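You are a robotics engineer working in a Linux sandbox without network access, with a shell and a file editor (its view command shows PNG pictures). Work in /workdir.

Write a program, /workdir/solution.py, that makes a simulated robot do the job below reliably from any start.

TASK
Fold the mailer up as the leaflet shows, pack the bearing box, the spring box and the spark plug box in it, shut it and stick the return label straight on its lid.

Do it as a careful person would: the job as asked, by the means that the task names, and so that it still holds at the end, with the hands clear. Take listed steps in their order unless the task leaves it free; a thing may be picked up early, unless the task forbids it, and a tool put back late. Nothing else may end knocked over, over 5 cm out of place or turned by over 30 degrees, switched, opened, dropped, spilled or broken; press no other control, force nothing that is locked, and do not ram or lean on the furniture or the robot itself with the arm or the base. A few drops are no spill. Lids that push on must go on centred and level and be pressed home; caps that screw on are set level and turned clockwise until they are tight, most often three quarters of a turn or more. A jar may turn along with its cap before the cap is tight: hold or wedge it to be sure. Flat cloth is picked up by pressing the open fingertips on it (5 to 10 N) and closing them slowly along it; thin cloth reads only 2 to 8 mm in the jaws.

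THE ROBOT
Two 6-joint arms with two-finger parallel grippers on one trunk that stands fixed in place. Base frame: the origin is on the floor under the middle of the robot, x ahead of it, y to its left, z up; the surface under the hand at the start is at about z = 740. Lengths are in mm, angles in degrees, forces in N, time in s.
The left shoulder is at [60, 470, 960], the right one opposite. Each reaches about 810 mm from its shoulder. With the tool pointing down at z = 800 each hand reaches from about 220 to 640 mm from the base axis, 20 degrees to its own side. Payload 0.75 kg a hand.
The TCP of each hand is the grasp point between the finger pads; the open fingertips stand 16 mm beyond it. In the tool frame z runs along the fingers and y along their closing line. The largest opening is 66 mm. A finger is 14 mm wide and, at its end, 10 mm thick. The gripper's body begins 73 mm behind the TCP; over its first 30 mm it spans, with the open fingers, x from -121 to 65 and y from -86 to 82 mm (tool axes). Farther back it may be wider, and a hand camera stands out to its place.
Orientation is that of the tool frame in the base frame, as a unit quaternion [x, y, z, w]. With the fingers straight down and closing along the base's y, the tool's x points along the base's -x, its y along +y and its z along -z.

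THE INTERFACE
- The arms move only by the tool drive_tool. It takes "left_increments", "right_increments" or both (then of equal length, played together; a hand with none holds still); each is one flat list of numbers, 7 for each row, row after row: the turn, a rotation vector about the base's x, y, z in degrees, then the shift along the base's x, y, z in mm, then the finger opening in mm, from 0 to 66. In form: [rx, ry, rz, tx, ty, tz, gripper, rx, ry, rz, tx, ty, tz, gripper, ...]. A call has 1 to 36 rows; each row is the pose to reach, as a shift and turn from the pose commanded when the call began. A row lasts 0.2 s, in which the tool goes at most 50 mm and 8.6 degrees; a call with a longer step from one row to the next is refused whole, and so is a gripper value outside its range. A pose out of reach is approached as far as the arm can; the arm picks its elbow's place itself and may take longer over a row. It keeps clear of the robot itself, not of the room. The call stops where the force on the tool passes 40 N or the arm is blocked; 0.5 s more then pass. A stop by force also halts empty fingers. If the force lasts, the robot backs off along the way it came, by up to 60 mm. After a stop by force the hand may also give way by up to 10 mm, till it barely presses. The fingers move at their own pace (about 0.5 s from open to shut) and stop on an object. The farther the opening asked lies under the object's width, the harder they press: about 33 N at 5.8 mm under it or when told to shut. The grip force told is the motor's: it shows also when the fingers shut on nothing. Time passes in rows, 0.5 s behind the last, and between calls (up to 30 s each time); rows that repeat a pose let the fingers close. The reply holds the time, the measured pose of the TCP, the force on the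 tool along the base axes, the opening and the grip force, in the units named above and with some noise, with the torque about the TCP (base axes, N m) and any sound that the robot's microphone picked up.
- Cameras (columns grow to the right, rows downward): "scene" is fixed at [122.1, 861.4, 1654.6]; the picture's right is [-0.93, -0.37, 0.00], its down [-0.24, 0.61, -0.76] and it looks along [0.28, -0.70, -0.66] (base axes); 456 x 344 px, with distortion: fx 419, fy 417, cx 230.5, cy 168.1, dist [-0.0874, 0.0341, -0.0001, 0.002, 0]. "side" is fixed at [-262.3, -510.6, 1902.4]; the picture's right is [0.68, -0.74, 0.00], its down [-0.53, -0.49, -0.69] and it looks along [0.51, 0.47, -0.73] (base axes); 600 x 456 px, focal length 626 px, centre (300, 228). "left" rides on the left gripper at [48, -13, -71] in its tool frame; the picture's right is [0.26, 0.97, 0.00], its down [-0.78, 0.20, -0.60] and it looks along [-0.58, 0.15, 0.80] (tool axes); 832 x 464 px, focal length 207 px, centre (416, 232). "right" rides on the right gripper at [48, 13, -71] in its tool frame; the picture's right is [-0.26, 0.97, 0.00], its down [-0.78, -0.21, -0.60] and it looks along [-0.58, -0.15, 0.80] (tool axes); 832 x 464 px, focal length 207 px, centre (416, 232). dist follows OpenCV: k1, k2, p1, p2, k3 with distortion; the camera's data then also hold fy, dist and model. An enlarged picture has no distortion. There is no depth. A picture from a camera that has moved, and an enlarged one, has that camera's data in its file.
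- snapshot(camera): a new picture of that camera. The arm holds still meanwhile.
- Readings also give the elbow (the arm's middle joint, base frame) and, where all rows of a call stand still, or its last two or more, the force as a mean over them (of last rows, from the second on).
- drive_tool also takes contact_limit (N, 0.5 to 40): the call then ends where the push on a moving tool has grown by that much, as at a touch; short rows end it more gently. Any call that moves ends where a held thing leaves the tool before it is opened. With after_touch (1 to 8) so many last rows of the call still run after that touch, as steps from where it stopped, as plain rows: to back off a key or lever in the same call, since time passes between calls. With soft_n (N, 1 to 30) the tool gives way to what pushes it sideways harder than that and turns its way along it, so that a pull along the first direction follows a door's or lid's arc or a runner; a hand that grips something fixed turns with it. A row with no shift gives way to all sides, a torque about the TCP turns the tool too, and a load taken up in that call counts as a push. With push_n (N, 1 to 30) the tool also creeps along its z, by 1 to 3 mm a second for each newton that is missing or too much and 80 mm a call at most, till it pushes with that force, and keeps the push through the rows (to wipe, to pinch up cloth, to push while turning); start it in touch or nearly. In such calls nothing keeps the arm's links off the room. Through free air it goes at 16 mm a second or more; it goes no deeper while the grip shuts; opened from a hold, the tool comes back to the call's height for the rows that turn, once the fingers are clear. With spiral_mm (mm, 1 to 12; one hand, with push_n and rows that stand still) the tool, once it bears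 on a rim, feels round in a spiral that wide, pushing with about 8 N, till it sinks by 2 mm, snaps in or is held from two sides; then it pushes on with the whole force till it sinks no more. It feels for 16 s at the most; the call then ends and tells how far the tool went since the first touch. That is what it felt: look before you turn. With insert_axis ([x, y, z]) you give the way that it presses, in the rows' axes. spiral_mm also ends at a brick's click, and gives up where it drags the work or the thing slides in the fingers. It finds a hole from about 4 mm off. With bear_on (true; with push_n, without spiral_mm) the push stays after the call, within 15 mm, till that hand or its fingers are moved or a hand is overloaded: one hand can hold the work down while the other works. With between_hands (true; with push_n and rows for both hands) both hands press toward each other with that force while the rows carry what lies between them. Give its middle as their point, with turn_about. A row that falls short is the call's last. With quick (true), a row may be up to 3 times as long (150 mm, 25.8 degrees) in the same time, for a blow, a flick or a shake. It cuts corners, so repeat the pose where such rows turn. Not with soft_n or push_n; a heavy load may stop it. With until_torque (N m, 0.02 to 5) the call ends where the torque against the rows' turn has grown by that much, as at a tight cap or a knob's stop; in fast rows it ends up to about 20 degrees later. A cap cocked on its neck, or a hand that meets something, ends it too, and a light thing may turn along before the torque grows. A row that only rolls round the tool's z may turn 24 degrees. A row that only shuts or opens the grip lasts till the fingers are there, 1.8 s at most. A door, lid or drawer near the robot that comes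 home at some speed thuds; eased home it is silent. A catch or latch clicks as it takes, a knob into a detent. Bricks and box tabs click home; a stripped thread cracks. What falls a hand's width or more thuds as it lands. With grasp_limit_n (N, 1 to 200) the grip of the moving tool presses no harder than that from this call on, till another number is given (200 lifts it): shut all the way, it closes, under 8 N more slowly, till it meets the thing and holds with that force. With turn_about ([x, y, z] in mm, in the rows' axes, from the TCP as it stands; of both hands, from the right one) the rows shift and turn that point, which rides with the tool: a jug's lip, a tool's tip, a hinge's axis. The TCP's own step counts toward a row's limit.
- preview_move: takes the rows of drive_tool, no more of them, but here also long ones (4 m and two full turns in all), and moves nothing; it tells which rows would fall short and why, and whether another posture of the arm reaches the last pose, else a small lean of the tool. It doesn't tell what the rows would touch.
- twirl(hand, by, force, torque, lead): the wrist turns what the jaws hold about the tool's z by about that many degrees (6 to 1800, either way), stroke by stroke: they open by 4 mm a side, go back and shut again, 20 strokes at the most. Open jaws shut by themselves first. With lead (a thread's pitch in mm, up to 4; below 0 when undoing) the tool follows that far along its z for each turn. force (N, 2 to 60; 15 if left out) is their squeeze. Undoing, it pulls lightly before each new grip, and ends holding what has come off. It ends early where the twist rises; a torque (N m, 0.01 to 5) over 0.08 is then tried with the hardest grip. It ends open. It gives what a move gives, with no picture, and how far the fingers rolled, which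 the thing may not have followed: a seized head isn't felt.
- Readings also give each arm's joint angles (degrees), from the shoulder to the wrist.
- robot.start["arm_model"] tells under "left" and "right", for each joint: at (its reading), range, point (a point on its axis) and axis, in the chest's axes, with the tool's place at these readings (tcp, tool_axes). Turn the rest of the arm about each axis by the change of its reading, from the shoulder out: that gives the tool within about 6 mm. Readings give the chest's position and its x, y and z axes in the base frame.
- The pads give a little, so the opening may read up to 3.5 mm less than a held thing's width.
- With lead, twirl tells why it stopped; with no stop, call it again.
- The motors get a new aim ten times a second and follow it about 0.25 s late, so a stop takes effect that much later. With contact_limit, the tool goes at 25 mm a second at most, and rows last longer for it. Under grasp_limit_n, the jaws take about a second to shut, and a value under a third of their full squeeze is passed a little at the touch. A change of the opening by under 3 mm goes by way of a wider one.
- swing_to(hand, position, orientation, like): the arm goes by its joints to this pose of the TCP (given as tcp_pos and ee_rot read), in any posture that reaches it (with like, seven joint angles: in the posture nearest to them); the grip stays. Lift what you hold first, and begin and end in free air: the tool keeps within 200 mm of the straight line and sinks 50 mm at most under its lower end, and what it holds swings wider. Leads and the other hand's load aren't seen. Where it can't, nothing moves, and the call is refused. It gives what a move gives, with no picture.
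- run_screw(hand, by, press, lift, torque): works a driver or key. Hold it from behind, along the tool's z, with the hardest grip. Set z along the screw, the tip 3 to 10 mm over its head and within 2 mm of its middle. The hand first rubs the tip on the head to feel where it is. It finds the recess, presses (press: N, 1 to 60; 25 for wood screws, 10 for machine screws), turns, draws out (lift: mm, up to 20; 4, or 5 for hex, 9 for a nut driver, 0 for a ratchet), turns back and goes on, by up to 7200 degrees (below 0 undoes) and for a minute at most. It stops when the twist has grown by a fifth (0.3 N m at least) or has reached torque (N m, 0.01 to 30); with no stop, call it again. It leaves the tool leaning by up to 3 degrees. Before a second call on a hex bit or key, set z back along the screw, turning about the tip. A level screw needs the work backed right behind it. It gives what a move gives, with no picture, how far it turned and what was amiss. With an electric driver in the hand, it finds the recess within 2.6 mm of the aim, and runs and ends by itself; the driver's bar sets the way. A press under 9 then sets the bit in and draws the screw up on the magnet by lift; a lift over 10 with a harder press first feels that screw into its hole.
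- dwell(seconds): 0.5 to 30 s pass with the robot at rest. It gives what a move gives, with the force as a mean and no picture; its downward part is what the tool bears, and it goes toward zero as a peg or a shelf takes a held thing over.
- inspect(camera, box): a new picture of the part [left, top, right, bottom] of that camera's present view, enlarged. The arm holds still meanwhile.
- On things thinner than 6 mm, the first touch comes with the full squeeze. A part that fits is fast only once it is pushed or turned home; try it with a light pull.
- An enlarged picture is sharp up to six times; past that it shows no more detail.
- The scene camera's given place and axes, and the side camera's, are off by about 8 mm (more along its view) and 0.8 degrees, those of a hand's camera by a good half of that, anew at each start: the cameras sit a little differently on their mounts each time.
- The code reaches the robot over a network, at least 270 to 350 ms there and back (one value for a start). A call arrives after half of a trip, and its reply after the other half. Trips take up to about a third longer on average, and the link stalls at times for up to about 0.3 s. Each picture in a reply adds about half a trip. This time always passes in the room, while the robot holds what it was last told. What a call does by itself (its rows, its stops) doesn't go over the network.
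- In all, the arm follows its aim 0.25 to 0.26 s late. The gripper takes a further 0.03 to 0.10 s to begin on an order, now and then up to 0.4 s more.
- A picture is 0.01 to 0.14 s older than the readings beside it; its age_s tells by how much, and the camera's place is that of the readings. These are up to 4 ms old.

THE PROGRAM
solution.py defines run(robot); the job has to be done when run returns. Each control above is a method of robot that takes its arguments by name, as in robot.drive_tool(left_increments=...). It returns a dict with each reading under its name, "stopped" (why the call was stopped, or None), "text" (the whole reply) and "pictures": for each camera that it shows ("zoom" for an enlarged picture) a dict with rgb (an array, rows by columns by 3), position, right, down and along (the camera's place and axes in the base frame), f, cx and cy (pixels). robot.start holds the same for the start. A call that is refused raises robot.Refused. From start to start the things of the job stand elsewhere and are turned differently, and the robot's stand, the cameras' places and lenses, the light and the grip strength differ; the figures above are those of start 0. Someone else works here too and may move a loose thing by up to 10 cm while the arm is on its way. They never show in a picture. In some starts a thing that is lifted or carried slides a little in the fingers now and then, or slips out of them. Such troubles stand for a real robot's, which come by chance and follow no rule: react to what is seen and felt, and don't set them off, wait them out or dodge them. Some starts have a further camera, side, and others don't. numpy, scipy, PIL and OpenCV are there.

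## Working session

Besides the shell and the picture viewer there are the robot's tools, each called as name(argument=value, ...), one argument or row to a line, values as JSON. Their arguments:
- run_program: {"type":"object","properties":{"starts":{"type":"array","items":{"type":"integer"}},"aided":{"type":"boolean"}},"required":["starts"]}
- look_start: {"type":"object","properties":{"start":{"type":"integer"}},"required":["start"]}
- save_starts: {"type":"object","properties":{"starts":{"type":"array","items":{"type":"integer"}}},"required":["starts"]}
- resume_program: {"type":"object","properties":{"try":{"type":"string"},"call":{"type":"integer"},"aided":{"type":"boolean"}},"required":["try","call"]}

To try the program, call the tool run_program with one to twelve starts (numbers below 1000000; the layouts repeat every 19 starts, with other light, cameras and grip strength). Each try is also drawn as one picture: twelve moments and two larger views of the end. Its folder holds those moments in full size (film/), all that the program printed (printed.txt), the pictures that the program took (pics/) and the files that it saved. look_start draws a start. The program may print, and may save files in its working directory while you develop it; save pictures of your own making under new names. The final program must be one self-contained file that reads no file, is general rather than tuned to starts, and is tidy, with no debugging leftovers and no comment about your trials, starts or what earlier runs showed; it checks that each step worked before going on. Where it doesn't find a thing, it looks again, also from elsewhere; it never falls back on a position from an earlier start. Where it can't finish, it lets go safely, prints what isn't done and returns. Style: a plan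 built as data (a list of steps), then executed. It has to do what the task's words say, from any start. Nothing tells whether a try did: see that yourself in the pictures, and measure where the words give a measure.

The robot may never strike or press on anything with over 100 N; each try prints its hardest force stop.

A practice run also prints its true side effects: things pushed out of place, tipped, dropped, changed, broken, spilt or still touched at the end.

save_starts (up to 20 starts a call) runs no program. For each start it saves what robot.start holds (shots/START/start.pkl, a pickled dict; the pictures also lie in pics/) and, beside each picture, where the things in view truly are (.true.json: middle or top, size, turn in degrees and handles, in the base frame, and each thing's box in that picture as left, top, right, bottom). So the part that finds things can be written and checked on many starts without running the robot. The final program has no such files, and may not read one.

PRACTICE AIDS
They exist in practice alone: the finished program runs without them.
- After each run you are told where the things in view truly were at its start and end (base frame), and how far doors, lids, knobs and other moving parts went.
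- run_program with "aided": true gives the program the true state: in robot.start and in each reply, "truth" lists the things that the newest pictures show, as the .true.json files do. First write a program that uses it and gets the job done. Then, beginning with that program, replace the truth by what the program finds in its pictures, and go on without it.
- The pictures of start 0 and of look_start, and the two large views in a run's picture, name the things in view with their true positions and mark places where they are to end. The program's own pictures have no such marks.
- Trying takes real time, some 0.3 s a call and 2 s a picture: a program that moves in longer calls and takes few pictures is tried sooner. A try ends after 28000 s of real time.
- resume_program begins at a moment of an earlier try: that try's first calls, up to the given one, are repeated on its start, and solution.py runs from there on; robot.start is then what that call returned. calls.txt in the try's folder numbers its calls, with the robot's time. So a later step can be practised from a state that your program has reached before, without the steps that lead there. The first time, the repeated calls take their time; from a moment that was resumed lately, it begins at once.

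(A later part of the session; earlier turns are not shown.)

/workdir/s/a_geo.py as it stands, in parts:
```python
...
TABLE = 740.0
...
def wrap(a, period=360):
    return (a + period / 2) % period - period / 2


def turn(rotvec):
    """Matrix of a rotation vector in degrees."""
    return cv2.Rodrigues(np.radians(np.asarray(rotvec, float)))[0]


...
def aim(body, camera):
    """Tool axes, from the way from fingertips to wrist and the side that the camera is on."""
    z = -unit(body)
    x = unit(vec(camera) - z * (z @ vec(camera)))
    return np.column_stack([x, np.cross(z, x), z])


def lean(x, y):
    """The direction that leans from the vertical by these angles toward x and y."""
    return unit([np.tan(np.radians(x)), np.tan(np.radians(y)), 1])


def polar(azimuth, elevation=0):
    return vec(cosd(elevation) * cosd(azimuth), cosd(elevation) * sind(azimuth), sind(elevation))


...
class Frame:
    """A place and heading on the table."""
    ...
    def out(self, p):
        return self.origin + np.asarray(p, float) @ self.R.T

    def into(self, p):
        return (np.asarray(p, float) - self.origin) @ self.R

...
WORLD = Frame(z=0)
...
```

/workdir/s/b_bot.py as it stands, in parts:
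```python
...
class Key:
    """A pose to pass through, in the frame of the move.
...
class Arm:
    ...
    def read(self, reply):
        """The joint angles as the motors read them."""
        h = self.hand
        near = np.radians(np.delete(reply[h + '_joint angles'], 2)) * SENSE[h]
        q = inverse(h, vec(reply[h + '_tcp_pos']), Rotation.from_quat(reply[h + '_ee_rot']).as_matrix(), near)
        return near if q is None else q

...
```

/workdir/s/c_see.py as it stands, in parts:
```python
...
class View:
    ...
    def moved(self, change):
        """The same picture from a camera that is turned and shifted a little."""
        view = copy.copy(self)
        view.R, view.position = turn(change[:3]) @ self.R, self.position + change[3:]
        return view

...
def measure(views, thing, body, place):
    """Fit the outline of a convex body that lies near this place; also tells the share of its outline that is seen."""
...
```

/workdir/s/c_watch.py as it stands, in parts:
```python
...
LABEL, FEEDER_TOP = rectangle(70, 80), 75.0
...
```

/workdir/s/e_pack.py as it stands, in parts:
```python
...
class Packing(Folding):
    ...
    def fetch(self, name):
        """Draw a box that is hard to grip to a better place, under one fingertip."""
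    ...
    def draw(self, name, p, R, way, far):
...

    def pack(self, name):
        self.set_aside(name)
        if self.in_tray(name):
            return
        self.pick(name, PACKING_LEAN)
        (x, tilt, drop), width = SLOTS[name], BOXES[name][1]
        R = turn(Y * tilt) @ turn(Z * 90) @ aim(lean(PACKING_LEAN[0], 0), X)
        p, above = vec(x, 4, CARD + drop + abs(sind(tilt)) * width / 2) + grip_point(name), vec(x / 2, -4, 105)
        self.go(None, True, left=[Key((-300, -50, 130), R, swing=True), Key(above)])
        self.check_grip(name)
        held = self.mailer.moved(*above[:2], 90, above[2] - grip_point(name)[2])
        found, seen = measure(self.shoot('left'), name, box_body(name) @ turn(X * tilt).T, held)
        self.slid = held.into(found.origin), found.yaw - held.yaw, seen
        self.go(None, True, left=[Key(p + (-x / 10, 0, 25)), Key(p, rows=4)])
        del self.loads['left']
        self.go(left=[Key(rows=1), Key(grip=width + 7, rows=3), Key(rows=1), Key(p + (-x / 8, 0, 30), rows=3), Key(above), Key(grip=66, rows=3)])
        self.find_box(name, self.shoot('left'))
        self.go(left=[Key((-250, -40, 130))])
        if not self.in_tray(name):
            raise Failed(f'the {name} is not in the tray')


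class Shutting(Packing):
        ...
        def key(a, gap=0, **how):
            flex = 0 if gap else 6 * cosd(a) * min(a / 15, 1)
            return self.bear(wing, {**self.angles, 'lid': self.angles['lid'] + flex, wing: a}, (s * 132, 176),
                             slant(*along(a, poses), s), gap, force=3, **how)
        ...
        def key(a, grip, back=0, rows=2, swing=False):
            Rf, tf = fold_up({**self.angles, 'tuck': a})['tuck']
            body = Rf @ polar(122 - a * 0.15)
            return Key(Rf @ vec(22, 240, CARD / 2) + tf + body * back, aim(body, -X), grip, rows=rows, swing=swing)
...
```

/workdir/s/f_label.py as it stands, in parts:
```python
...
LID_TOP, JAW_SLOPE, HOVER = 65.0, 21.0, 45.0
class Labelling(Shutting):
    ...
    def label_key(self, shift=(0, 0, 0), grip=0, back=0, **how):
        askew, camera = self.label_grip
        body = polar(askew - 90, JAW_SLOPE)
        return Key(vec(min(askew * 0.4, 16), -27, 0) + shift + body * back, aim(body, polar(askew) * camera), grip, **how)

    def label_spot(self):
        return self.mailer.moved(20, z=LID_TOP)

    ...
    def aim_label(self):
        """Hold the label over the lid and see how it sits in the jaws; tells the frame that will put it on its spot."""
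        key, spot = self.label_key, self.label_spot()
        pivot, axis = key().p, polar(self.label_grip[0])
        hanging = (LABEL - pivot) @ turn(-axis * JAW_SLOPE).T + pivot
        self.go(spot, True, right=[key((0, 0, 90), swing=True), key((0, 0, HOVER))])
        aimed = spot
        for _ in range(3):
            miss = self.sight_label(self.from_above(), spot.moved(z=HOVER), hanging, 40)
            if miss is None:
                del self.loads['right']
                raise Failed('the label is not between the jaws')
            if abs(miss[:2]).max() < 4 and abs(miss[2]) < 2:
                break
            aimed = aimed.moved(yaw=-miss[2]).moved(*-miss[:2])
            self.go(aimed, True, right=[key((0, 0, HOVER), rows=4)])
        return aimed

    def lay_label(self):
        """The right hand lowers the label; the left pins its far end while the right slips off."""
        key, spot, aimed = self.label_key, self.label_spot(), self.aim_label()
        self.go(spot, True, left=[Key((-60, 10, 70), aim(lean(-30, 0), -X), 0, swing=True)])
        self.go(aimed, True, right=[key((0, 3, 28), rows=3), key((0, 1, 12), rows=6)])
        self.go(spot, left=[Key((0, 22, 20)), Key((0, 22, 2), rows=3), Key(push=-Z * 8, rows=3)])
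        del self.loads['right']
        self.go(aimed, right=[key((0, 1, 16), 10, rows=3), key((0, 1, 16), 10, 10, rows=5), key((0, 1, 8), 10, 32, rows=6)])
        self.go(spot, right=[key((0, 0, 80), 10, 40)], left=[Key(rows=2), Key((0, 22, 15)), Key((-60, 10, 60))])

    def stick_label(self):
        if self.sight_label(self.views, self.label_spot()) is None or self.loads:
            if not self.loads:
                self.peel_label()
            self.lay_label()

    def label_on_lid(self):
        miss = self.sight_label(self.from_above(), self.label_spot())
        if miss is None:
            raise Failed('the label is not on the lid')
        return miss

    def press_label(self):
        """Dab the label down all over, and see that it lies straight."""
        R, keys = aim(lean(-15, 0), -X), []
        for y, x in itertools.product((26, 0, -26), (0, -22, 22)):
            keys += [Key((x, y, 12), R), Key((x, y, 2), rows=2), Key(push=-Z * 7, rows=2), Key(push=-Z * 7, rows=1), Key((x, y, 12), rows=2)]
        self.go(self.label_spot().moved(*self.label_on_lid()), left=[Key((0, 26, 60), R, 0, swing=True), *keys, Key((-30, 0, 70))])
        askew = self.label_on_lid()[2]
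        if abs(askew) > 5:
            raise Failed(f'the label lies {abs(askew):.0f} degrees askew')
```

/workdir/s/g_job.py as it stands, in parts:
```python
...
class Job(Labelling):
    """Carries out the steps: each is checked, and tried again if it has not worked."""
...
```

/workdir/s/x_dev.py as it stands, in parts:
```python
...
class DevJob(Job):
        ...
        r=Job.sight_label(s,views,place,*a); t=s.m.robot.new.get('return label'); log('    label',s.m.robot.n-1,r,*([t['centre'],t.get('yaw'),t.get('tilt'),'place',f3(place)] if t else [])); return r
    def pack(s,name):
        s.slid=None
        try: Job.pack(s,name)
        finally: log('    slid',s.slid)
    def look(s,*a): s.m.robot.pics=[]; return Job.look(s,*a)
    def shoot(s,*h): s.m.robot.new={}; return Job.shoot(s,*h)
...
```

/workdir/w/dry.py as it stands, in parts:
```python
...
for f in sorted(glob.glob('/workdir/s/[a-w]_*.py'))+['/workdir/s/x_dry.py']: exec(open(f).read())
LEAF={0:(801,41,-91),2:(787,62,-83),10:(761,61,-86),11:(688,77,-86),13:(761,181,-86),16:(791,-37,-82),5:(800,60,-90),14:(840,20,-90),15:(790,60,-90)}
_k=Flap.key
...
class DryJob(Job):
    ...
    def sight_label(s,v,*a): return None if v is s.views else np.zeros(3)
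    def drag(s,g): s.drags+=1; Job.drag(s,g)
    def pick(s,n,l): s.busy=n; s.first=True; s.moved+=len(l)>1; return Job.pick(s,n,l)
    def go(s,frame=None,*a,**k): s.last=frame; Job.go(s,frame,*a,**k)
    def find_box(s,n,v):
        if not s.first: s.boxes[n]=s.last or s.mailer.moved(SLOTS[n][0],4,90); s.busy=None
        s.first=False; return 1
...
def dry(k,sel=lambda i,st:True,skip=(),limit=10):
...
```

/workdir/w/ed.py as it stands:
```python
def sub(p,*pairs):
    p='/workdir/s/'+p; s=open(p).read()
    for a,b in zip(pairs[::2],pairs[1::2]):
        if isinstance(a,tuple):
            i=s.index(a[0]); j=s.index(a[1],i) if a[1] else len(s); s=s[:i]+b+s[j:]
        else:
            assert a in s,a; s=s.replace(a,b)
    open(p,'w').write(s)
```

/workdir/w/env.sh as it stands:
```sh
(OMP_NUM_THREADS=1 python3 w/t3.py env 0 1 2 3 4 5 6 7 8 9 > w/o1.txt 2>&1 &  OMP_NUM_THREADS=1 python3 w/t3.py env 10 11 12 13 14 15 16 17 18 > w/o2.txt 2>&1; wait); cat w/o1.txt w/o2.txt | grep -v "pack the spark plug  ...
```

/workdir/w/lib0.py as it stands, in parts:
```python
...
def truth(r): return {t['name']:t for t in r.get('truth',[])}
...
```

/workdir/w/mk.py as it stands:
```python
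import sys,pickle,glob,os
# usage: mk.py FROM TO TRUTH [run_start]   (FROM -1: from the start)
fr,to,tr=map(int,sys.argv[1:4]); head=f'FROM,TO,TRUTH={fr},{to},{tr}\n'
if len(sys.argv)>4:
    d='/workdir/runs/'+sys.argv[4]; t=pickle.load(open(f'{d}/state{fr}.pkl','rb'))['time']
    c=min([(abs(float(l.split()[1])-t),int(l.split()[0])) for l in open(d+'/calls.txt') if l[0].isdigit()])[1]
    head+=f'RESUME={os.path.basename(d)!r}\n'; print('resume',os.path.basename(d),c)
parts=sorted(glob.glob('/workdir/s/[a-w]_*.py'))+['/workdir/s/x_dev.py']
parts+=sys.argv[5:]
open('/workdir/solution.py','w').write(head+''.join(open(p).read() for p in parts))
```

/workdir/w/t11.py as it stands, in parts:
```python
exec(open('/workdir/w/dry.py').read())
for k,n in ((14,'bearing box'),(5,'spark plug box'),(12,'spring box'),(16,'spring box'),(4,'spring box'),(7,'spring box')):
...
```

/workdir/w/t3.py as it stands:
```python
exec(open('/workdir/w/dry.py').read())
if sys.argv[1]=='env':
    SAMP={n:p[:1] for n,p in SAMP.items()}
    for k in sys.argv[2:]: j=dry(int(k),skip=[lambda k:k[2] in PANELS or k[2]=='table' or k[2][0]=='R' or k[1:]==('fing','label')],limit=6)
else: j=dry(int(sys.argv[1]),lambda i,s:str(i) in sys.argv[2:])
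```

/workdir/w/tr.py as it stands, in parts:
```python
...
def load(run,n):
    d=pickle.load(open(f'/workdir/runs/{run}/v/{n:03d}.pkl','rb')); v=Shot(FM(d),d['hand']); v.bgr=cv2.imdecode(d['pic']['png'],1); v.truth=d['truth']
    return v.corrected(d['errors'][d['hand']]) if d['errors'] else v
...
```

```bash
cd /workdir; sed -n 1,40p w/tr.py; sed -n 1,108p s/c_see.py
```

```text
import glob,pickle,sys,time
for f in sorted(glob.glob('/workdir/s/[a-w]_*.py')): exec(open(f).read())
np.set_printoptions(precision=1, suppress=True, linewidth=200)
def short(A): return ' '.join(f"{''.join(w[0] for w in n.split()) if ' ' in n else n}={a:.0f}" for n,a in A.items() if abs(a)>=1.5)
def f3(F): return np.r_[F.origin[:2],F.yaw]
class FM(Motion):
    def __init__(s,d):
        s.arms={h:Arm(h) for h in HANDS}; s.reply=d['reply']; s.robot=s; s.d=d
    def snapshot(s,camera): p=dict(s.d['pic']); p['rgb']=cv2.imdecode(p['png'],1)[:,:,::-1]; return {'pictures':{camera:p}}
def load(run,n):
    d=pickle.load(open(f'/workdir/runs/{run}/v/{n:03d}.pkl','rb')); v=Shot(FM(d),d['hand']); v.bgr=cv2.imdecode(d['pic']['png'],1); v.truth=d['truth']
    return v.corrected(d['errors'][d['hand']]) if d['errors'] else v
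def looks(run):
    out=[]
    with open(f'/workdir/runs/{run}/looks.pkl','rb') as f:
        try:
            while 1: out.append(pickle.load(f))
        except EOFError: return out
def overlay(v,shape,sc=2,box=None,col=(0,255,0)):
    im=v.bgr.copy(); im[v.clear==0]//=2; im=cv2.resize(im,None,fx=sc,fy=sc,interpolation=cv2.INTER_CUBIC)
    _,_,uv,_,_,on=shape.rim(v)
    for p,o in zip(uv,on): cv2.circle(im,tuple((((p+.5)*sc-.5)*16).astype(int)),16,(255,0,255) if o else col,-1,cv2.LINE_AA,4)
    x0,y0,x1,y1=box or (200,0,640,300)
    return im[y0*sc:y1*sc,x0*sc:x1*sc]
def mont(ims,cols,f='/tmp/a.png'):
    while len(ims)%cols: ims.append(ims[0]*0)
    cv2.imwrite(f,np.vstack([np.hstack(ims[i:i+cols]) for i in range(0,len(ims),cols)]))


# ---------------------------------------------------------------- seeing

PLATFORM = block((-150, 178), (-620, 620), (770, 835))
TABLE_TOP = block((290, 680), (-480, 520), [TABLE])
ARM_ERRORS = vec([1.5] * 6 + [0.45] * 3 + [3] * 3 + [0.5])


def ramp(x, low, high):
    """From -1 at low to 1 at high."""
    return np.clip((2 * x - low - high) / (high - low), -1, 1)


def polygon(uv):
    return (np.clip(uv, -2e4, 2e4) * 16).round().astype(np.int32)


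class View:
    """A picture, its camera's true place as far as that is known, and how like each kind of thing its pixels are."""

    def __init__(self, picture, hiding):
        self.R = np.column_stack([picture['right'], picture['down'], picture['along']])
        self.position, self.f, self.centre = vec(picture['position']), picture['f'], vec(picture['cx'], picture['cy']) - 0.5
        raw, self.swell = picture['rgb'].astype(np.float32), 0.0
        self.clear = cv2.erode(1 - self.silhouette(hiding, raw), np.ones((9, 9), np.uint8))
        on_table = self.silhouette([TABLE_TOP], raw)
        grey = self.table_colour(raw[on_table * self.clear > 0] if (on_table * self.clear).sum() > 999 else raw.reshape(-1, 3))
        rgb = raw * (grey.mean() / grey).astype(np.float32)
        self.card = np.sqrt(np.maximum(rgb[..., 0] - 0.7 * np.maximum(rgb[..., 2], 2 * rgb[..., 2] - 160), 0) + 10)
        red, green, blue = cv2.split(cv2.GaussianBlur(rgb, (0, 0), 0.7))
        total = red + green + blue + 20
        warm, leafy = (red - blue) / total, (2 * green - red - blue) / total
        glaring = np.minimum(ramp(raw[..., :2].min(2), 215, 240), ramp(raw[..., 1] - raw[..., 2], 15, 35))
        like = {'mailer': np.minimum(ramp(warm, 0.04, 0.1), ramp(leafy, 0.11, 0.07)),
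                'bearing box': ramp(warm, -0.07, -0.14),
                'spring box': np.minimum(ramp(leafy, 0.05, 0.11), ramp(warm, 0.1, 0.06)),
                'spark plug box': np.maximum(np.minimum(ramp(leafy, 0.055, 0.1), ramp(warm, 0.06, 0.11)), glaring),
                'paper': np.minimum(ramp(total / grey.sum(), 1.7, 2.2), ramp(abs(warm), 0.09, 0.05))}
        like['card, not floor'] = np.minimum(like['mailer'], 0.2 + 0.8 * on_table.astype(np.float32))
        self.like = {thing: image * self.clear for thing, image in like.items()}

    @staticmethod
    def table_colour(pixels):
        """The table is darker than anything on it."""
        total = pixels.sum(1)
        return np.median(pixels[total <= np.percentile(total, 15) * 1.5], axis=0) + 1

    def moved(self, change):
        """The same picture from a camera that is turned and shifted a little."""
        view = copy.copy(self)
        view.R, view.position = turn(change[:3]) @ self.R, self.position + change[3:]
        return view

    def depth(self, points):
        return (points - self.position) @ self.R[:, 2]

    def project(self, points):
        local = (points - self.position) @ self.R
        return local[..., :2] / np.maximum(local[..., 2:], 1) * self.f + self.centre

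    def outline(self, corners):
        """The outline in the picture of a convex body, as far as it lies before the camera."""
        depth = self.depth(corners) - 5
        ahead, behind, a, b = corners[depth > 0], corners[depth <= 0], depth[depth > 0], depth[depth <= 0]
        cut = ahead[:, None] + (behind - ahead[:, None]) * (a[:, None] / (a[:, None] - b))[..., None]
        return cv2.convexHull(polygon(self.project(np.vstack([ahead, cut.reshape(-1, 3)])))) if len(ahead) else None

    def silhouette(self, bodies, image):
        """Ones where these convex bodies stand in the picture."""
        mask = np.zeros(image.shape[:2], np.uint8)
        for outline in map(self.outline, bodies):
            if outline is not None:
                cv2.fillConvexPoly(mask, outline, 1, shift=4)
        return mask

    def sample(self, image, uv):
        return cv2.remap(image, uv.astype(np.float32), None, cv2.INTER_LINEAR)


def plan_view(views, thing, z, corner, cells, cell):
    """How like the thing each spot of the level z looks, from -1 to 1; columns run along x and rows along y."""
    x, y = np.meshgrid(*(c + np.arange(n) * cell for c, n in zip(corner, cells)))
    pixels = [view.project(np.dstack([x, y, x * 0 + z])) for view in views]
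    seen = sum(view.sample(view.like[thing], uv) for view, uv in zip(views, pixels))
    return (seen / (0.2 + sum(view.sample(view.clear, uv) for view, uv in zip(views, pixels)))).astype(np.float32)


def search(views, thing, z, inside, outside, region, yaws, cell=4):
    """Where on the level z a flat shape fits best, and how well (up to 1).

    The thing is to be seen within the outlines `inside`, and not in the rest of those `outside`.
    """
    size = int(np.linalg.norm(np.vstack(outside)[:, :2], axis=1).max() / cell) + 2
    (x0, x1), (y0, y1) = region
    plan = plan_view(views, thing, z, vec(x0, y0) - size * cell, vec(x1 - x0, y1 - y0) // cell + 2 * size + 1, cell)
    best = None, -1
    for yaw in yaws:
        shape = np.zeros((2 * size + 1,) * 2, np.float32)
        for value, outlines in ((-1, outside), (1, inside)):
            for outline in outlines:
                cv2.fillPoly(shape, [polygon((outline @ turn(Z * yaw).T)[:, :2] / cell + size)], value, shift=4)
        shape /= np.where(shape > 0, (shape > 0).sum(), (shape < 0).sum()) * 2
        _, score, _, (column, row) = cv2.minMaxLoc(cv2.matchTemplate(plan, shape, cv2.TM_CCORR))
        if score > best[1]:
            best = Frame(x0 + column * cell, y0 + row * cell, yaw), score
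    return best
```

```bash
cd /workdir; cat > w/t12.py <<'EOF'
exec(open('/workdir/w/tr.py').read())
for k,n,pl,fin in ((20,139,(364.2,2.4,-91.9),-1.1),(21,144,(363.6,.8,-91.5),-3.1),(24,170,(369.6,6.1,-91.6),1.4),(26,156,(359.8,3.2,-89.9),-2.6),(29,141,(367.3,.4,-90.3),-1.6),(32,138,(368.1,51.3,-92.6),-3.1),(30,151,(365,-1.1,-89.8),None)):
    run=f'070_start{k}'; v=load(run,n); j=Job(None); j.label_grip=pickle.load(open(f'runs/{run}/state34.pkl','rb'))['job']['label_grip']
    pivot,axis=j.label_key().p,polar(j.label_grip[0]); out=[]
    for droop in (0,5,10,15,20,25):
        body=(LABEL-pivot)@(turn(-axis*JAW_SLOPE)@turn(-X*droop)).T+pivot
        place=Frame(*pl,TABLE+LID_TOP+HOVER); found,seen=measure([v],'paper',body,place); found,seen=measure([v],'paper',body,found)
        out.append(f"{droop}:{np.r_[place.into(found.origin)[:2],wrap(found.yaw-place.yaw)]}{seen:.2f}")
    print(k,j.label_grip,v.truth['return label']['tilt'],fin,*out)
EOF
python3 w/t12.py
```

```text
20 (65, -1) 31 -1.1 0:[2.7 0.4 1.5]0.73 5:[2.5 2.9 1.2]0.73 10:[1.9 5.1 2.4]0.73 15:[1.2 7.7 3.1]0.75 20:[ 0.9 11.3  3.2]0.75 25:[-0.3  1.7  3.9]0.48
21 (65, -1) 31 -3.1 0:[ 1.3 -0.7 -0.9]0.73 5:[1.1 0.8 1. ]0.73 10:[1.1 2.6 2.4]0.68 15:[-0.1  7.1  1.7]0.68 20:[-1.8 -0.2  0.2]0.48 25:[-2.4  3.5  8.6]0.41
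24 (65, -1) 23 1.4 0:[-1.6 -2.3 -0.3]0.75 5:[-2.2 -0.9  1.1]0.75 10:[-2.9  0.8  2.5]0.75 15:[-3.7  2.   4.3]0.64 20:[-4.3  4.8  5.5]0.34 25:[-6.4  4.1 11. ]0.27
26 (65, -1) 31 -2.6 0:[0.7 2.9 0.1]0.66 5:[0.6 4.2 1.8]0.70 10:[0.6 5.9 3.3]0.68 15:[-0.5  9.9  3. ]0.61 20:[-0.6  9.   7.8]0.50 25:[-3.6  3.7  2.3]0.48
29 (65, -1) 25 -1.6 0:[-1.  -1.2 -1.2]0.84 5:[-1.5 -0.1  0.3]0.84 10:[-2.2  1.2  1.9]0.82 15:[-2.8  2.4  4.4]0.64 20:[-3.9  3.8  7.3]0.50 25:[-5.3  4.7 10.5]0.39
32 (65, -1) 30 -3.1 0:[ 0.5  2.4 -0.1]0.70 5:[0.3 3.7 1.5]0.73 10:[0.2 5.3 3. ]0.68 15:[-1.   9.3  2.8]0.61 20:[-2.  13.3  2.1]0.64 25:[-3.6  6.6 10. ]0.45
30 (65, -1) 31 None 0:[-0.3  0.9 -0.6]0.61 5:[-0.5  2.   1.2]0.68 10:[0.8 3.6 1.6]0.66 15:[-1.1  5.   5. ]0.61 20:[-1.8  6.4  7.4]0.50 25:[-3.   7.6 10.3]0.48
```

```bash
cd /workdir; python3 - <<'EOF'
exec(open('w/ed.py').read())
sub('e_pack.py',
'''        self.slid = held.into(found.origin), found.yaw - held.yaw, seen
''','''        p -= Y * held.into(found.origin)[0] * (seen > 0.25)
''',
'''    def pack(self, name):
''','''    def pack(self, name):
        """Lower a box into the tray, allowing for how far it has slid in the jaws."""
''')
sub('f_label.py',
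('''        self.go(spot, left=[Key((0, 22, 20))''','''    def stick_label'''),
'''        self.go(spot, left=[Key((0, 22, 20)), Key((0, 22, 2), rows=3), Key(push=-Z * 15, rows=5)])
        self.go(aimed, right=[key((0, 1, 16), 10, rows=3), key((0, 1, 16), 10, 10, rows=5), key((0, 1, 8), 10, 32, rows=6),
                              key((0, 1, 8), 10, 70, rows=6), key((0, 0, 80), 10, 70)])
        self.go(spot, left=[Key(rows=3), Key((0, 22, 15)), Key((-60, 10, 60))])
        self.label_on_lid()
        del self.loads['right']

''',
"abs(miss[2]) < 2:","abs(miss[2]) < 1.3:",
('''        """Dab the label down''','''        askew = self.label_on_lid'''),
'''        """Dab the label down all over, press the lid home once more, and see that the label lies straight."""
        R, keys = aim(lean(-15, 0), -X), []
        for y, x in [*itertools.product((30, 15, 0, -15, -30), (0, -24, 24)), (-44, -20)]:
            keys += [Key((x, y, 14), R), Key((x, y, 2), rows=2), Key(push=-Z * 7, rows=2), Key(push=-Z * 7, rows=1), Key((x, y, 14), rows=2)]
        self.go(self.label_spot().moved(*self.label_on_lid()), left=[Key((0, 30, 60), R, 0, swing=True), *keys, Key((-30, 0, 70))])
''')
sub('x_dev.py',('''    def pack(s,name):''','''    def look('''),'')
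EOF
sed -n '/def lay_label/,$p' s/f_label.py
python3 - <<'EOF'
s=open('/workdir/w/dry.py').read()
s=s.replace("LEAF={0:(801,41,-91),2:(787,62,-83),10:(761,61,-86),11:(688,77,-86),13:(761,181,-86),16:(791,-37,-82),5:(800,60,-90),14:(840,20,-90),15:(790,60,-90)}",
"LEAF={0:(801,41,-91),1:(760,136,-84),2:(787,62,-83),4:(832,39,-92),7:(800,83,-92),9:(768,13,-86),10:(761,61,-86),11:(688,77,-86),12:(796,25,-88),13:(761,181,-86),16:(791,-37,-82),5:(860,55,-94),14:(866,1,-88),15:(790,60,-90)}")
s=s.replace("    def drag(s,g):","    def draw(s,n,p,R,way,far):\n        s.busy=n; b=s.boxes[n]; print('draw',n,way,far); s.first=True; Job.draw(s,n,p,R,way,far); s.boxes[n]=Frame(*(b.origin+way*far)[:2],b.yaw); s.busy=None\n    def drag(s,g):")
s=s.replace("        if not s.first: s.boxes[n]=s.last or","        if not s.first and s.last is not WORLD: s.boxes[n]=s.last or")
open('/workdir/w/dry.py','w').write(s)
EOF
timeout 570 sh w/env.sh
```

```text
    def lay_label(self):
        """The right hand lowers the label; the left pins its far end while the right slips off."""
        key, spot, aimed = self.label_key, self.label_spot(), self.aim_label()
        self.go(spot, True, left=[Key((-60, 10, 70), aim(lean(-30, 0), -X), 0, swing=True)])
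        self.go(aimed, True, right=[key((0, 3, 28), rows=3), key((0, 1, 12), rows=6)])
        self.go(spot, left=[Key((0, 22, 20)), Key((0, 22, 2), rows=3), Key(push=-Z * 15, rows=5)])
        self.go(aimed, right=[key((0, 1, 16), 10, rows=3), key((0, 1, 16), 10, 10, rows=5), key((0, 1, 8), 10, 32, rows=6),
                              key((0, 1, 8), 10, 70, rows=6), key((0, 0, 80), 10, 70)])
        self.go(spot, left=[Key(rows=3), Key((0, 22, 15)), Key((-60, 10, 60))])
        self.label_on_lid()
        del self.loads['right']

    def stick_label(self):
        if self.sight_label(self.views, self.label_spot()) is None or self.loads:
            if not self.loads:
                self.peel_label()
            self.lay_label()

    def label_on_lid(self):
        miss = self.sight_label(self.from_above(), self.label_spot())
        if miss is None:
            raise Failed('the label is not on the lid')
        return miss

    def press_label(self):
        """Dab the label down all over, press the lid home once more, and see that the label lies straight."""
        R, keys = aim(lean(-15, 0), -X), []
        for y, x in [*itertools.product((30, 15, 0, -15, -30), (0, -24, 24)), (-44, -20)]:
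            keys += [Key((x, y, 14), R), Key((x, y, 2), rows=2), Key(push=-Z * 7, rows=2), Key(push=-Z * 7, rows=1), Key((x, y, 14), rows=2)]
        self.go(self.label_spot().moved(*self.label_on_lid()), left=[Key((0, 30, 60), R, 0, swing=True), *keys, Key((-30, 0, 70))])
        askew = self.label_on_lid()[2]
        if abs(askew) > 5:
            raise Failed(f'the label lies {abs(askew):.0f} degrees askew')
```

```bash
cd /workdir; ps aux | grep t3.py | head; cat w/o1.txt w/o2.txt | cut -c1-220; grep -n "def fetch\|def draw" s/e_pack.py
```

```text
agent     5229  0.0  0.0   4320  2632 ?        S    21:59   0:00 grep t3.py
64:    def fetch(self, name):
81:    def draw(self, name, p, R, way, far):
```

```bash
cd /workdir; (OMP_NUM_THREADS=1 timeout 500 python3 -u w/t3.py env 5 12 4 0 > w/o1.txt 2>&1 &  OMP_NUM_THREADS=1 timeout 500 python3 -u w/t3.py env 14 16 7 11 > w/o2.txt 2>&1; wait); cat w/o1.txt w/o2.txt | cut -c1-200
```

```text
draw spark plug box [-1.  0.  0.] 80
5 8 lift the front edge | r.rail/platform=11#42@22
5 9 raise the front wall | r.rail/platform=11#46@19
5 30 pack the spark plug box | l.fing/bearing=-1#169@2 l.fing/spring=0#169@2
5 35 stick the label on | r.fing/feeder=2#207@10
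5 time 1526 drags 4 staged 2 [[355, 50], [355, 50], [370, 20], [370, 20]]
draw spring box [-0.9  0.5  0. ] 80
12 8 lift the front edge | r.rail/platform=9#36@24
12 9 raise the front wall | r.rail/platform=10#40@19
12 30 pack the spark plug box | l.fing/bearing=-1#163@2 l.fing/spring=0#163@2
12 35 stick the label on | r.fing/feeder=2#201@12
12 time 1456 drags 1 staged 2 [[355, 50], [355, 50], [370, 20], [370, 20]]
4 8 lift the front edge | r.rail/platform=9#27@24
4 9 raise the front wall | r.rail/platform=10#31@19
4 30 pack the spark plug box | l.fing/bearing=-1#154@2 l.fing/spring=0#154@2
4 35 stick the label on | r.fing/feeder=2#192@10
4 time 1433 drags 1 staged 1 [[355, 50], [355, 50], [370, 25], [370, 20]]
0 8 lift the front edge | r.rail/platform=10#34@24
0 9 raise the front wall | r.rail/platform=10#38@19
0 30 pack the spark plug box | l.fing/bearing=-1#161@2 l.fing/spring=0#161@2
0 35 stick the label on | r.fing/feeder=2#199@10
0 time 1439 drags 1 staged 2 [[355, 50], [355, 50], [370, 20], [370, 20]]
draw bearing box [-0.9  0.5  0. ] 80
14 8 lift the front edge | r.rail/platform=9#36@24
14 9 raise the front wall | r.rail/platform=10#40@19
14 30 pack the spark plug box | l.fing/bearing=-1#163@2 l.fing/spring=0#163@2
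14 35 stick the label on | r.fing/feeder=2#201@10
14 time 1455 drags 1 staged 2 [[355, 50], [355, 50], [370, 20], [370, 20]]
16 8 lift the front edge | r.rail/platform=9#41@24
16 9 raise the front wall | r.rail/platform=10#45@19
16 30 pack the spark plug box | l.fing/bearing=-1#168@2 l.fing/spring=0#168@2
16 35 stick the label on | r.fing/feeder=2#206@10
16 time 1477 drags 1 staged 3 [[355, 50], [355, 50], [370, 20], [370, 20]]
7 8 lift the front edge | r.rail/platform=10#41@24
7 9 raise the front wall | r.rail/platform=10#45@19
7 30 pack the spark plug box | l.fing/bearing=-1#172@2 l.fing/spring=0#172@2
7 35 stick the label on | r.fing/feeder=2#210@10
7 time 1489 drags 1 staged 3 [[355, 50], [355, 50], [370, 50], [370, 20]]
11 8 lift the front edge | r.rail/platform=9#45@24
11 9 raise the front wall | r.rail/platform=10#49@19
11 30 pack the spark plug box | l.fing/bearing=-1#172@2 l.fing/spring=0#172@2
11 35 stick the label on | r.fing/feeder=2#210@10
11 time 1505 drags 3 staged 3 [[280, 50], [355, 50], [370, 20], [370, 20]]
```

```bash
cd /workdir
python3 w/mk.py -1 99 0; python3 -c "import ast;ast.parse(open('solution.py').read())"
```

```text
(no output)
```

run_program(
  starts=[38,41,43,44,46,47,50,52,53,54,55,56],
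  aided=true,
)

```text
start 38: the program ran to its end; ended at 1840 s after 592 calls; force stops 1, the hardest at 40 N; side effects: none; picture: runs/073_start38/film.png
truly, at the start (base frame, mm): mailer middle [374.0, -22.0, 741.0], turned -84.0 degrees; bearing box middle [595.0, 392.0, 749.0], turned -48.0 degrees; mailer inside top [378.0, -21.0, 743.0], turned -84.0 degrees; spring box middle [424.0, 280.0, 749.0], turned 48.0 degrees; spark plug box middle [605.0, 232.0, 751.0], turned 101.0 degrees; return label middle [554.0, -312.0, 815.0], turned -120.0 degrees; mailer right front ear middle [300.0, -155.0, 741.0], turned to -0.0 degrees (shut 90.0, open 0.0); mailer right outer wall middle [388.0, -156.0, 741.0], turned to -0.0 degrees (shut 90.0, open 0.0); mailer front wall middle [287.0, -30.0, 741.0], turned to 0.0 degrees (shut 90.0, open 0.0); mailer left inner wall middle [354.0, 181.0, 741.0], turned to 0.0 degrees (shut 90.0, open 0.0); mailer right wall top middle [391.0, -191.0, 741.0], turned to 0.0 degrees (shut 90.0, open 0.0); mailer left wall top middle [357.0, 147.0, 741.0], turned to 0.0 degrees (shut 90.0, open 0.0); mailer right back ear middle [473.0, -138.0, 741.0], turned to 0.0 degrees (shut 90.0, open 0.0); mailer left outer wall middle [361.0, 113.0, 741.0], turned to -0.0 degrees (shut 90.0, open 0.0); mailer back wall middle [462.0, -13.0, 741.0], turned to -0.0 degrees (shut 90.0, open 0.0); mailer right inner wall middle [394.0, -225.0, 741.0], turned to 0.0 degrees (shut 90.0, open 0.0)
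truly, at the end (base frame, mm): return label middle [377.0, -4.0, 804.0], turned -94.0 degrees; label feeder middle [591.0, -334.0, 777.0], turned -120.0 degrees; mailer left wall top middle [374.0, 120.0, 805.0], turned to 88.1 degrees (shut 90.0, open 0.0); mailer left outer wall middle [374.0, 123.0, 773.0], turned to 89.6 degrees (shut 90.0, open 0.0); mailer right wall top middle [371.0, -81.0, 805.0], turned to 89.9 degrees (shut 90.0, open 0.0); mailer left inner wall middle [374.0, 116.0, 774.0], turned to 91.2 degrees (shut 90.0, open 0.0); mailer right outer wall middle [371.0, -84.0, 773.0], turned to 89.6 degrees (shut 90.0, open 0.0); mailer right inner wall middle [371.0, -77.0, 774.0], turned to 89.4 degrees (shut 90.0, open 0.0); mailer right lid wing middle [374.0, -70.0, 779.0], turned to 97.5 degrees (shut 90.0, open 0.0); mailer lid middle [374.0, 19.0, 802.0], turned to 92.5 degrees (shut 90.0, open 0.0); mailer back wall middle [429.0, 19.0, 773.0], turned to 89.9 degrees (shut 90.0, open 0.0)
truly, parts that move: mailer right front ear turns from 90 (shut) to 0 (open) degrees: -0 at the start, -27.8 to 152.6 on the way, 89.5 at the end; mailer right outer wall turns from 90 (shut) to 0 (open) degrees: -0 at the start, -0 to 90.5 on the way, 89.6 at the end; mailer front wall turns from 90 (shut) to 0 (open) degrees: 0 at the start, 0 to 148.3 on the way, 90.4 at the end; mailer left inner wall turns from 90 (shut) to 0 (open) degrees: 0 at the start, 0 to 104.9 on the way, 91.2 at the end; mailer right wall top turns from 90 (shut) to 0 (open) degrees: 0 at the start, -0.3 to 98 on the way, 89.9 at the end; mailer left wall top turns from 90 (shut) to 0 (open) degrees: 0 at the start, -0.1 to 98.8 on the way, 88.1 at the end; mailer right back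 ear turns from 90 (shut) to 0 (open) degrees: 0 at the start, -23.9 to 152.4 on the way, 89.5 at the end; mailer left outer wall turns from 90 (shut) to 0 (open) degrees: -0 at the start, -0 to 90.5 on the way, 89.6 at the end
lift the front edge: stopped in row 21 (left hand): the force on the tool passed its limit at 40 N (the readings are from after the stop); the commanded pose is now the measured one
8 lift the front edge tries 2
END front=87 back=94 lid=90 tuck=87 lo=90 li=90 lfe=90 lbe=90 lw=93 ro=90 ri=90 rfe=90 rbe=90 rw=94

start 41: the program ran to its end; ended at 1905 s after 616 calls; force stops 0; side effects: none; picture: runs/073_start41/film.png
truly, at the start (base frame, mm): mailer middle [281.0, 66.0, 741.0], turned -81.0 degrees; bearing box middle [438.0, 456.0, 749.0], turned -156.0 degrees; mailer inside top [285.0, 66.0, 743.0], turned -81.0 degrees; spring box middle [596.0, 275.0, 749.0], turned 117.0 degrees; spark plug box middle [418.0, 329.0, 751.0], turned -141.0 degrees; return label middle [402.0, -305.0, 815.0], turned -61.0 degrees; mailer right outer wall middle [302.0, -68.0, 741.0], turned to -0.0 degrees (shut 90.0, open 0.0); mailer right front ear middle [214.0, -71.0, 741.0], turned to -0.0 degrees (shut 90.0, open 0.0); mailer right wall top middle [307.0, -102.0, 741.0], turned to 0.0 degrees (shut 90.0, open 0.0); mailer front wall middle [194.0, 52.0, 741.0], turned to -0.0 degrees (shut 90.0, open 0.0); mailer right back ear middle [386.0, -44.0, 741.0], turned to 0.0 degrees (shut 90.0, open 0.0); mailer back wall middle [368.0, 79.0, 741.0], turned to -0.0 degrees (shut 90.0, open 0.0); mailer right inner wall middle [312.0, -136.0, 741.0], turned to 0.0 degrees (shut 90.0, open 0.0); mailer right lid wing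 middle [471.0, -21.0, 741.0], turned to 0.0 degrees (shut 90.0, open 0.0); mailer lid middle [453.0, 93.0, 741.0], turned to -0.0 degrees (shut 90.0, open 0.0); mailer left outer wall middle [260.0, 199.0, 741.0], turned to -0.0 degrees (shut 90.0, open 0.0)
truly, at the end (base frame, mm): return label middle [374.0, 46.0, 804.0], turned -91.0 degrees; label feeder middle [440.0, -285.0, 777.0], turned -61.0 degrees; mailer left wall top middle [375.0, 169.0, 805.0], turned to 88.3 degrees (shut 90.0, open 0.0); mailer left outer wall middle [375.0, 173.0, 773.0], turned to 89.6 degrees (shut 90.0, open 0.0); mailer left inner wall middle [375.0, 166.0, 774.0], turned to 91.0 degrees (shut 90.0, open 0.0); mailer lid middle [373.0, 69.0, 802.0], turned to 91.5 degrees (shut 90.0, open 0.0); mailer back wall middle [428.0, 67.0, 773.0], turned to 90.9 degrees (shut 90.0, open 0.0); mailer right wall top middle [369.0, -31.0, 805.0], turned to 89.3 degrees (shut 90.0, open 0.0); mailer tuck flap middle [318.0, 71.0, 772.0], turned to 88.0 degrees (shut 90.0, open 0.0); mailer front wall middle [315.0, 71.0, 773.0], turned to 89.1 degrees (shut 90.0, open 0.0); mailer right outer wall middle [369.0, -34.0, 773.0], turned to 89.6 degrees (shut 90.0, open 0.0); mailer right inner wall middle [369.0, -27.0, 774.0], turned to 90.0 degrees (shut 90.0, open 0.0); mailer right lid wing middle [370.0, -21.0, 779.0], turned to 94.3 degrees (shut 90.0, open 0.0)
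truly, parts that move: mailer right outer wall turns from 90 (shut) to 0 (open) degrees: -0 at the start, -0 to 90.4 on the way, 89.6 at the end; mailer right front ear turns from 90 (shut) to 0 (open) degrees: -0 at the start, -25.1 to 152.1 on the way, 89.5 at the end; mailer right wall top turns from 90 (shut) to 0 (open) degrees: 0 at the start, -0.3 to 99.7 on the way, 89.3 at the end; mailer front wall turns from 90 (shut) to 0 (open) degrees: -0 at the start, -0 to 147.1 on the way, 89.1 at the end; mailer right back ear turns from 90 (shut) to 0 (open) degrees: 0 at the start, -27.8 to 151.1 on the way, 89.5 at the end; mailer back wall turns from 90 (shut) to 0 (open) degrees: -0 at the start, -0 to 148.1 on the way, 90.9 at the end; mailer right inner wall turns from 90 (shut) to 0 (open) degrees: 0 at the start, 0 to 99.6 on the way, 90 at the end; mailer right lid wing turns from 90 (shut) to 0 (open) degrees: 0 at the start, 0 to 162.5 on the way, 94.3 at the end
TRACK 31 [129, 130] False [-0.2 -1.3 -0.7] 
fold the right wing in: the mailer is not clearly seen
31 fold the right wing in tries 2
END front=89 back=92 lid=93 tuck=85 lo=90 li=90 lfe=90 lbe=90 lw=91 ro=90 ri=90 rfe=90 rbe=90 rw=95

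start 43: the program ran to its end; ended at 1979 s after 623 calls; force stops 0; side effects: none; picture: runs/073_start43/film.png
truly, at the start (base frame, mm): mailer middle [465.0, 20.0, 741.0], turned 106.0 degrees; bearing box middle [551.0, 372.0, 749.0], turned -24.0 degrees; mailer inside top [461.0, 19.0, 743.0], turned 106.0 degrees; spring box middle [332.0, 302.0, 749.0], turned 6.0 degrees; spark plug box middle [670.0, 286.0, 751.0], turned -102.0 degrees; return label middle [440.0, -383.0, 815.0], turned -73.0 degrees; mailer left lid wing middle [328.0, -138.0, 741.0], turned to 0.0 degrees (shut 90.0, open 0.0); mailer lid middle [297.0, -27.0, 741.0], turned to -0.0 degrees (shut 90.0, open 0.0); mailer back wall middle [380.0, -4.0, 741.0], turned to -0.0 degrees (shut 90.0, open 0.0); mailer right inner wall middle [410.0, 216.0, 741.0], turned to 0.0 degrees (shut 90.0, open 0.0); mailer left back ear middle [415.0, -124.0, 741.0], turned to 0.0 degrees (shut 90.0, open 0.0); mailer right wall top middle [419.0, 183.0, 741.0], turned to 0.0 degrees (shut 90.0, open 0.0); mailer right outer wall middle [428.0, 150.0, 741.0], turned to -0.0 degrees (shut 90.0, open 0.0); mailer right back ear middle [348.0, 117.0, 741.0], turned to 0.0 degrees (shut 90.0, open 0.0); mailer tuck flap middle [217.0, -50.0, 741.0], turned to -0.0 degrees (shut 90.0, open 0.0); mailer left outer wall middle [501.0, -110.0, 741.0], turned to -0.0 degrees (shut 90.0, open 0.0)
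truly, at the end (base frame, mm): return label middle [379.0, -1.0, 804.0], turned -95.0 degrees; label feeder middle [481.0, -371.0, 777.0], turned -73.0 degrees; mailer left wall top middle [382.0, 119.0, 805.0], turned to 89.6 degrees (shut 90.0, open 0.0); mailer left outer wall middle [382.0, 123.0, 773.0], turned to 89.6 degrees (shut 90.0, open 0.0); mailer left inner wall middle [382.0, 116.0, 774.0], turned to 89.7 degrees (shut 90.0, open 0.0); mailer right wall top middle [372.0, -81.0, 804.0], turned to 91.0 degrees (shut 90.0, open 0.0); mailer right outer wall middle [372.0, -84.0, 773.0], turned to 89.6 degrees (shut 90.0, open 0.0); mailer right lid wing middle [375.0, -70.0, 779.0], turned to 97.9 degrees (shut 90.0, open 0.0); mailer right inner wall middle [372.0, -77.0, 773.0], turned to 88.4 degrees (shut 90.0, open 0.0); mailer lid middle [379.0, 19.0, 802.0], turned to 92.7 degrees (shut 90.0, open 0.0); mailer back wall middle [434.0, 16.0, 773.0], turned to 89.8 degrees (shut 90.0, open 0.0)
truly, parts that move: mailer left lid wing turns from 90 (shut) to 0 (open) degrees: 0 at the start, -0.1 to 156.9 on the way, 93.7 at the end; mailer lid turns from 90 (shut) to 0 (open) degrees: -0 at the start, -4.1 to 92.7 on the way, 92.7 at the end; mailer back wall turns from 90 (shut) to 0 (open) degrees: -0 at the start, -0.1 to 146.7 on the way, 89.8 at the end; mailer right inner wall turns from 90 (shut) to 0 (open) degrees: 0 at the start, 0 to 99.3 on the way, 88.4 at the end; mailer left back ear turns from 90 (shut) to 0 (open) degrees: 0 at the start, -24.9 to 153.5 on the way, 89.5 at the end; mailer right wall top turns from 90 (shut) to 0 (open) degrees: 0 at the start, -0.4 to 97.9 on the way, 91 at the end; mailer right outer wall turns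 from 90 (shut) to 0 (open) degrees: -0 at the start, -0.1 to 90.6 on the way, 89.6 at the end; mailer right back ear turns from 90 (shut) to 0 (open) degrees: 0 at the start, -24.9 to 152.7 on the way, 89.5 at the end
TRACK 31 [132, 133] False [-0.  -1.6 -0.8] 
fold the right wing in: the mailer is not clearly seen
31 fold the right wing in tries 2
END front=91 back=90 lid=94 tuck=89 lo=90 li=90 lfe=90 lbe=90 lw=93 ro=90 ri=90 rfe=90 rbe=90 rw=98

start 44: the program ran to its end; ended at 1839 s after 592 calls; force stops 0; side effects: none; picture: runs/073_start44/film.png
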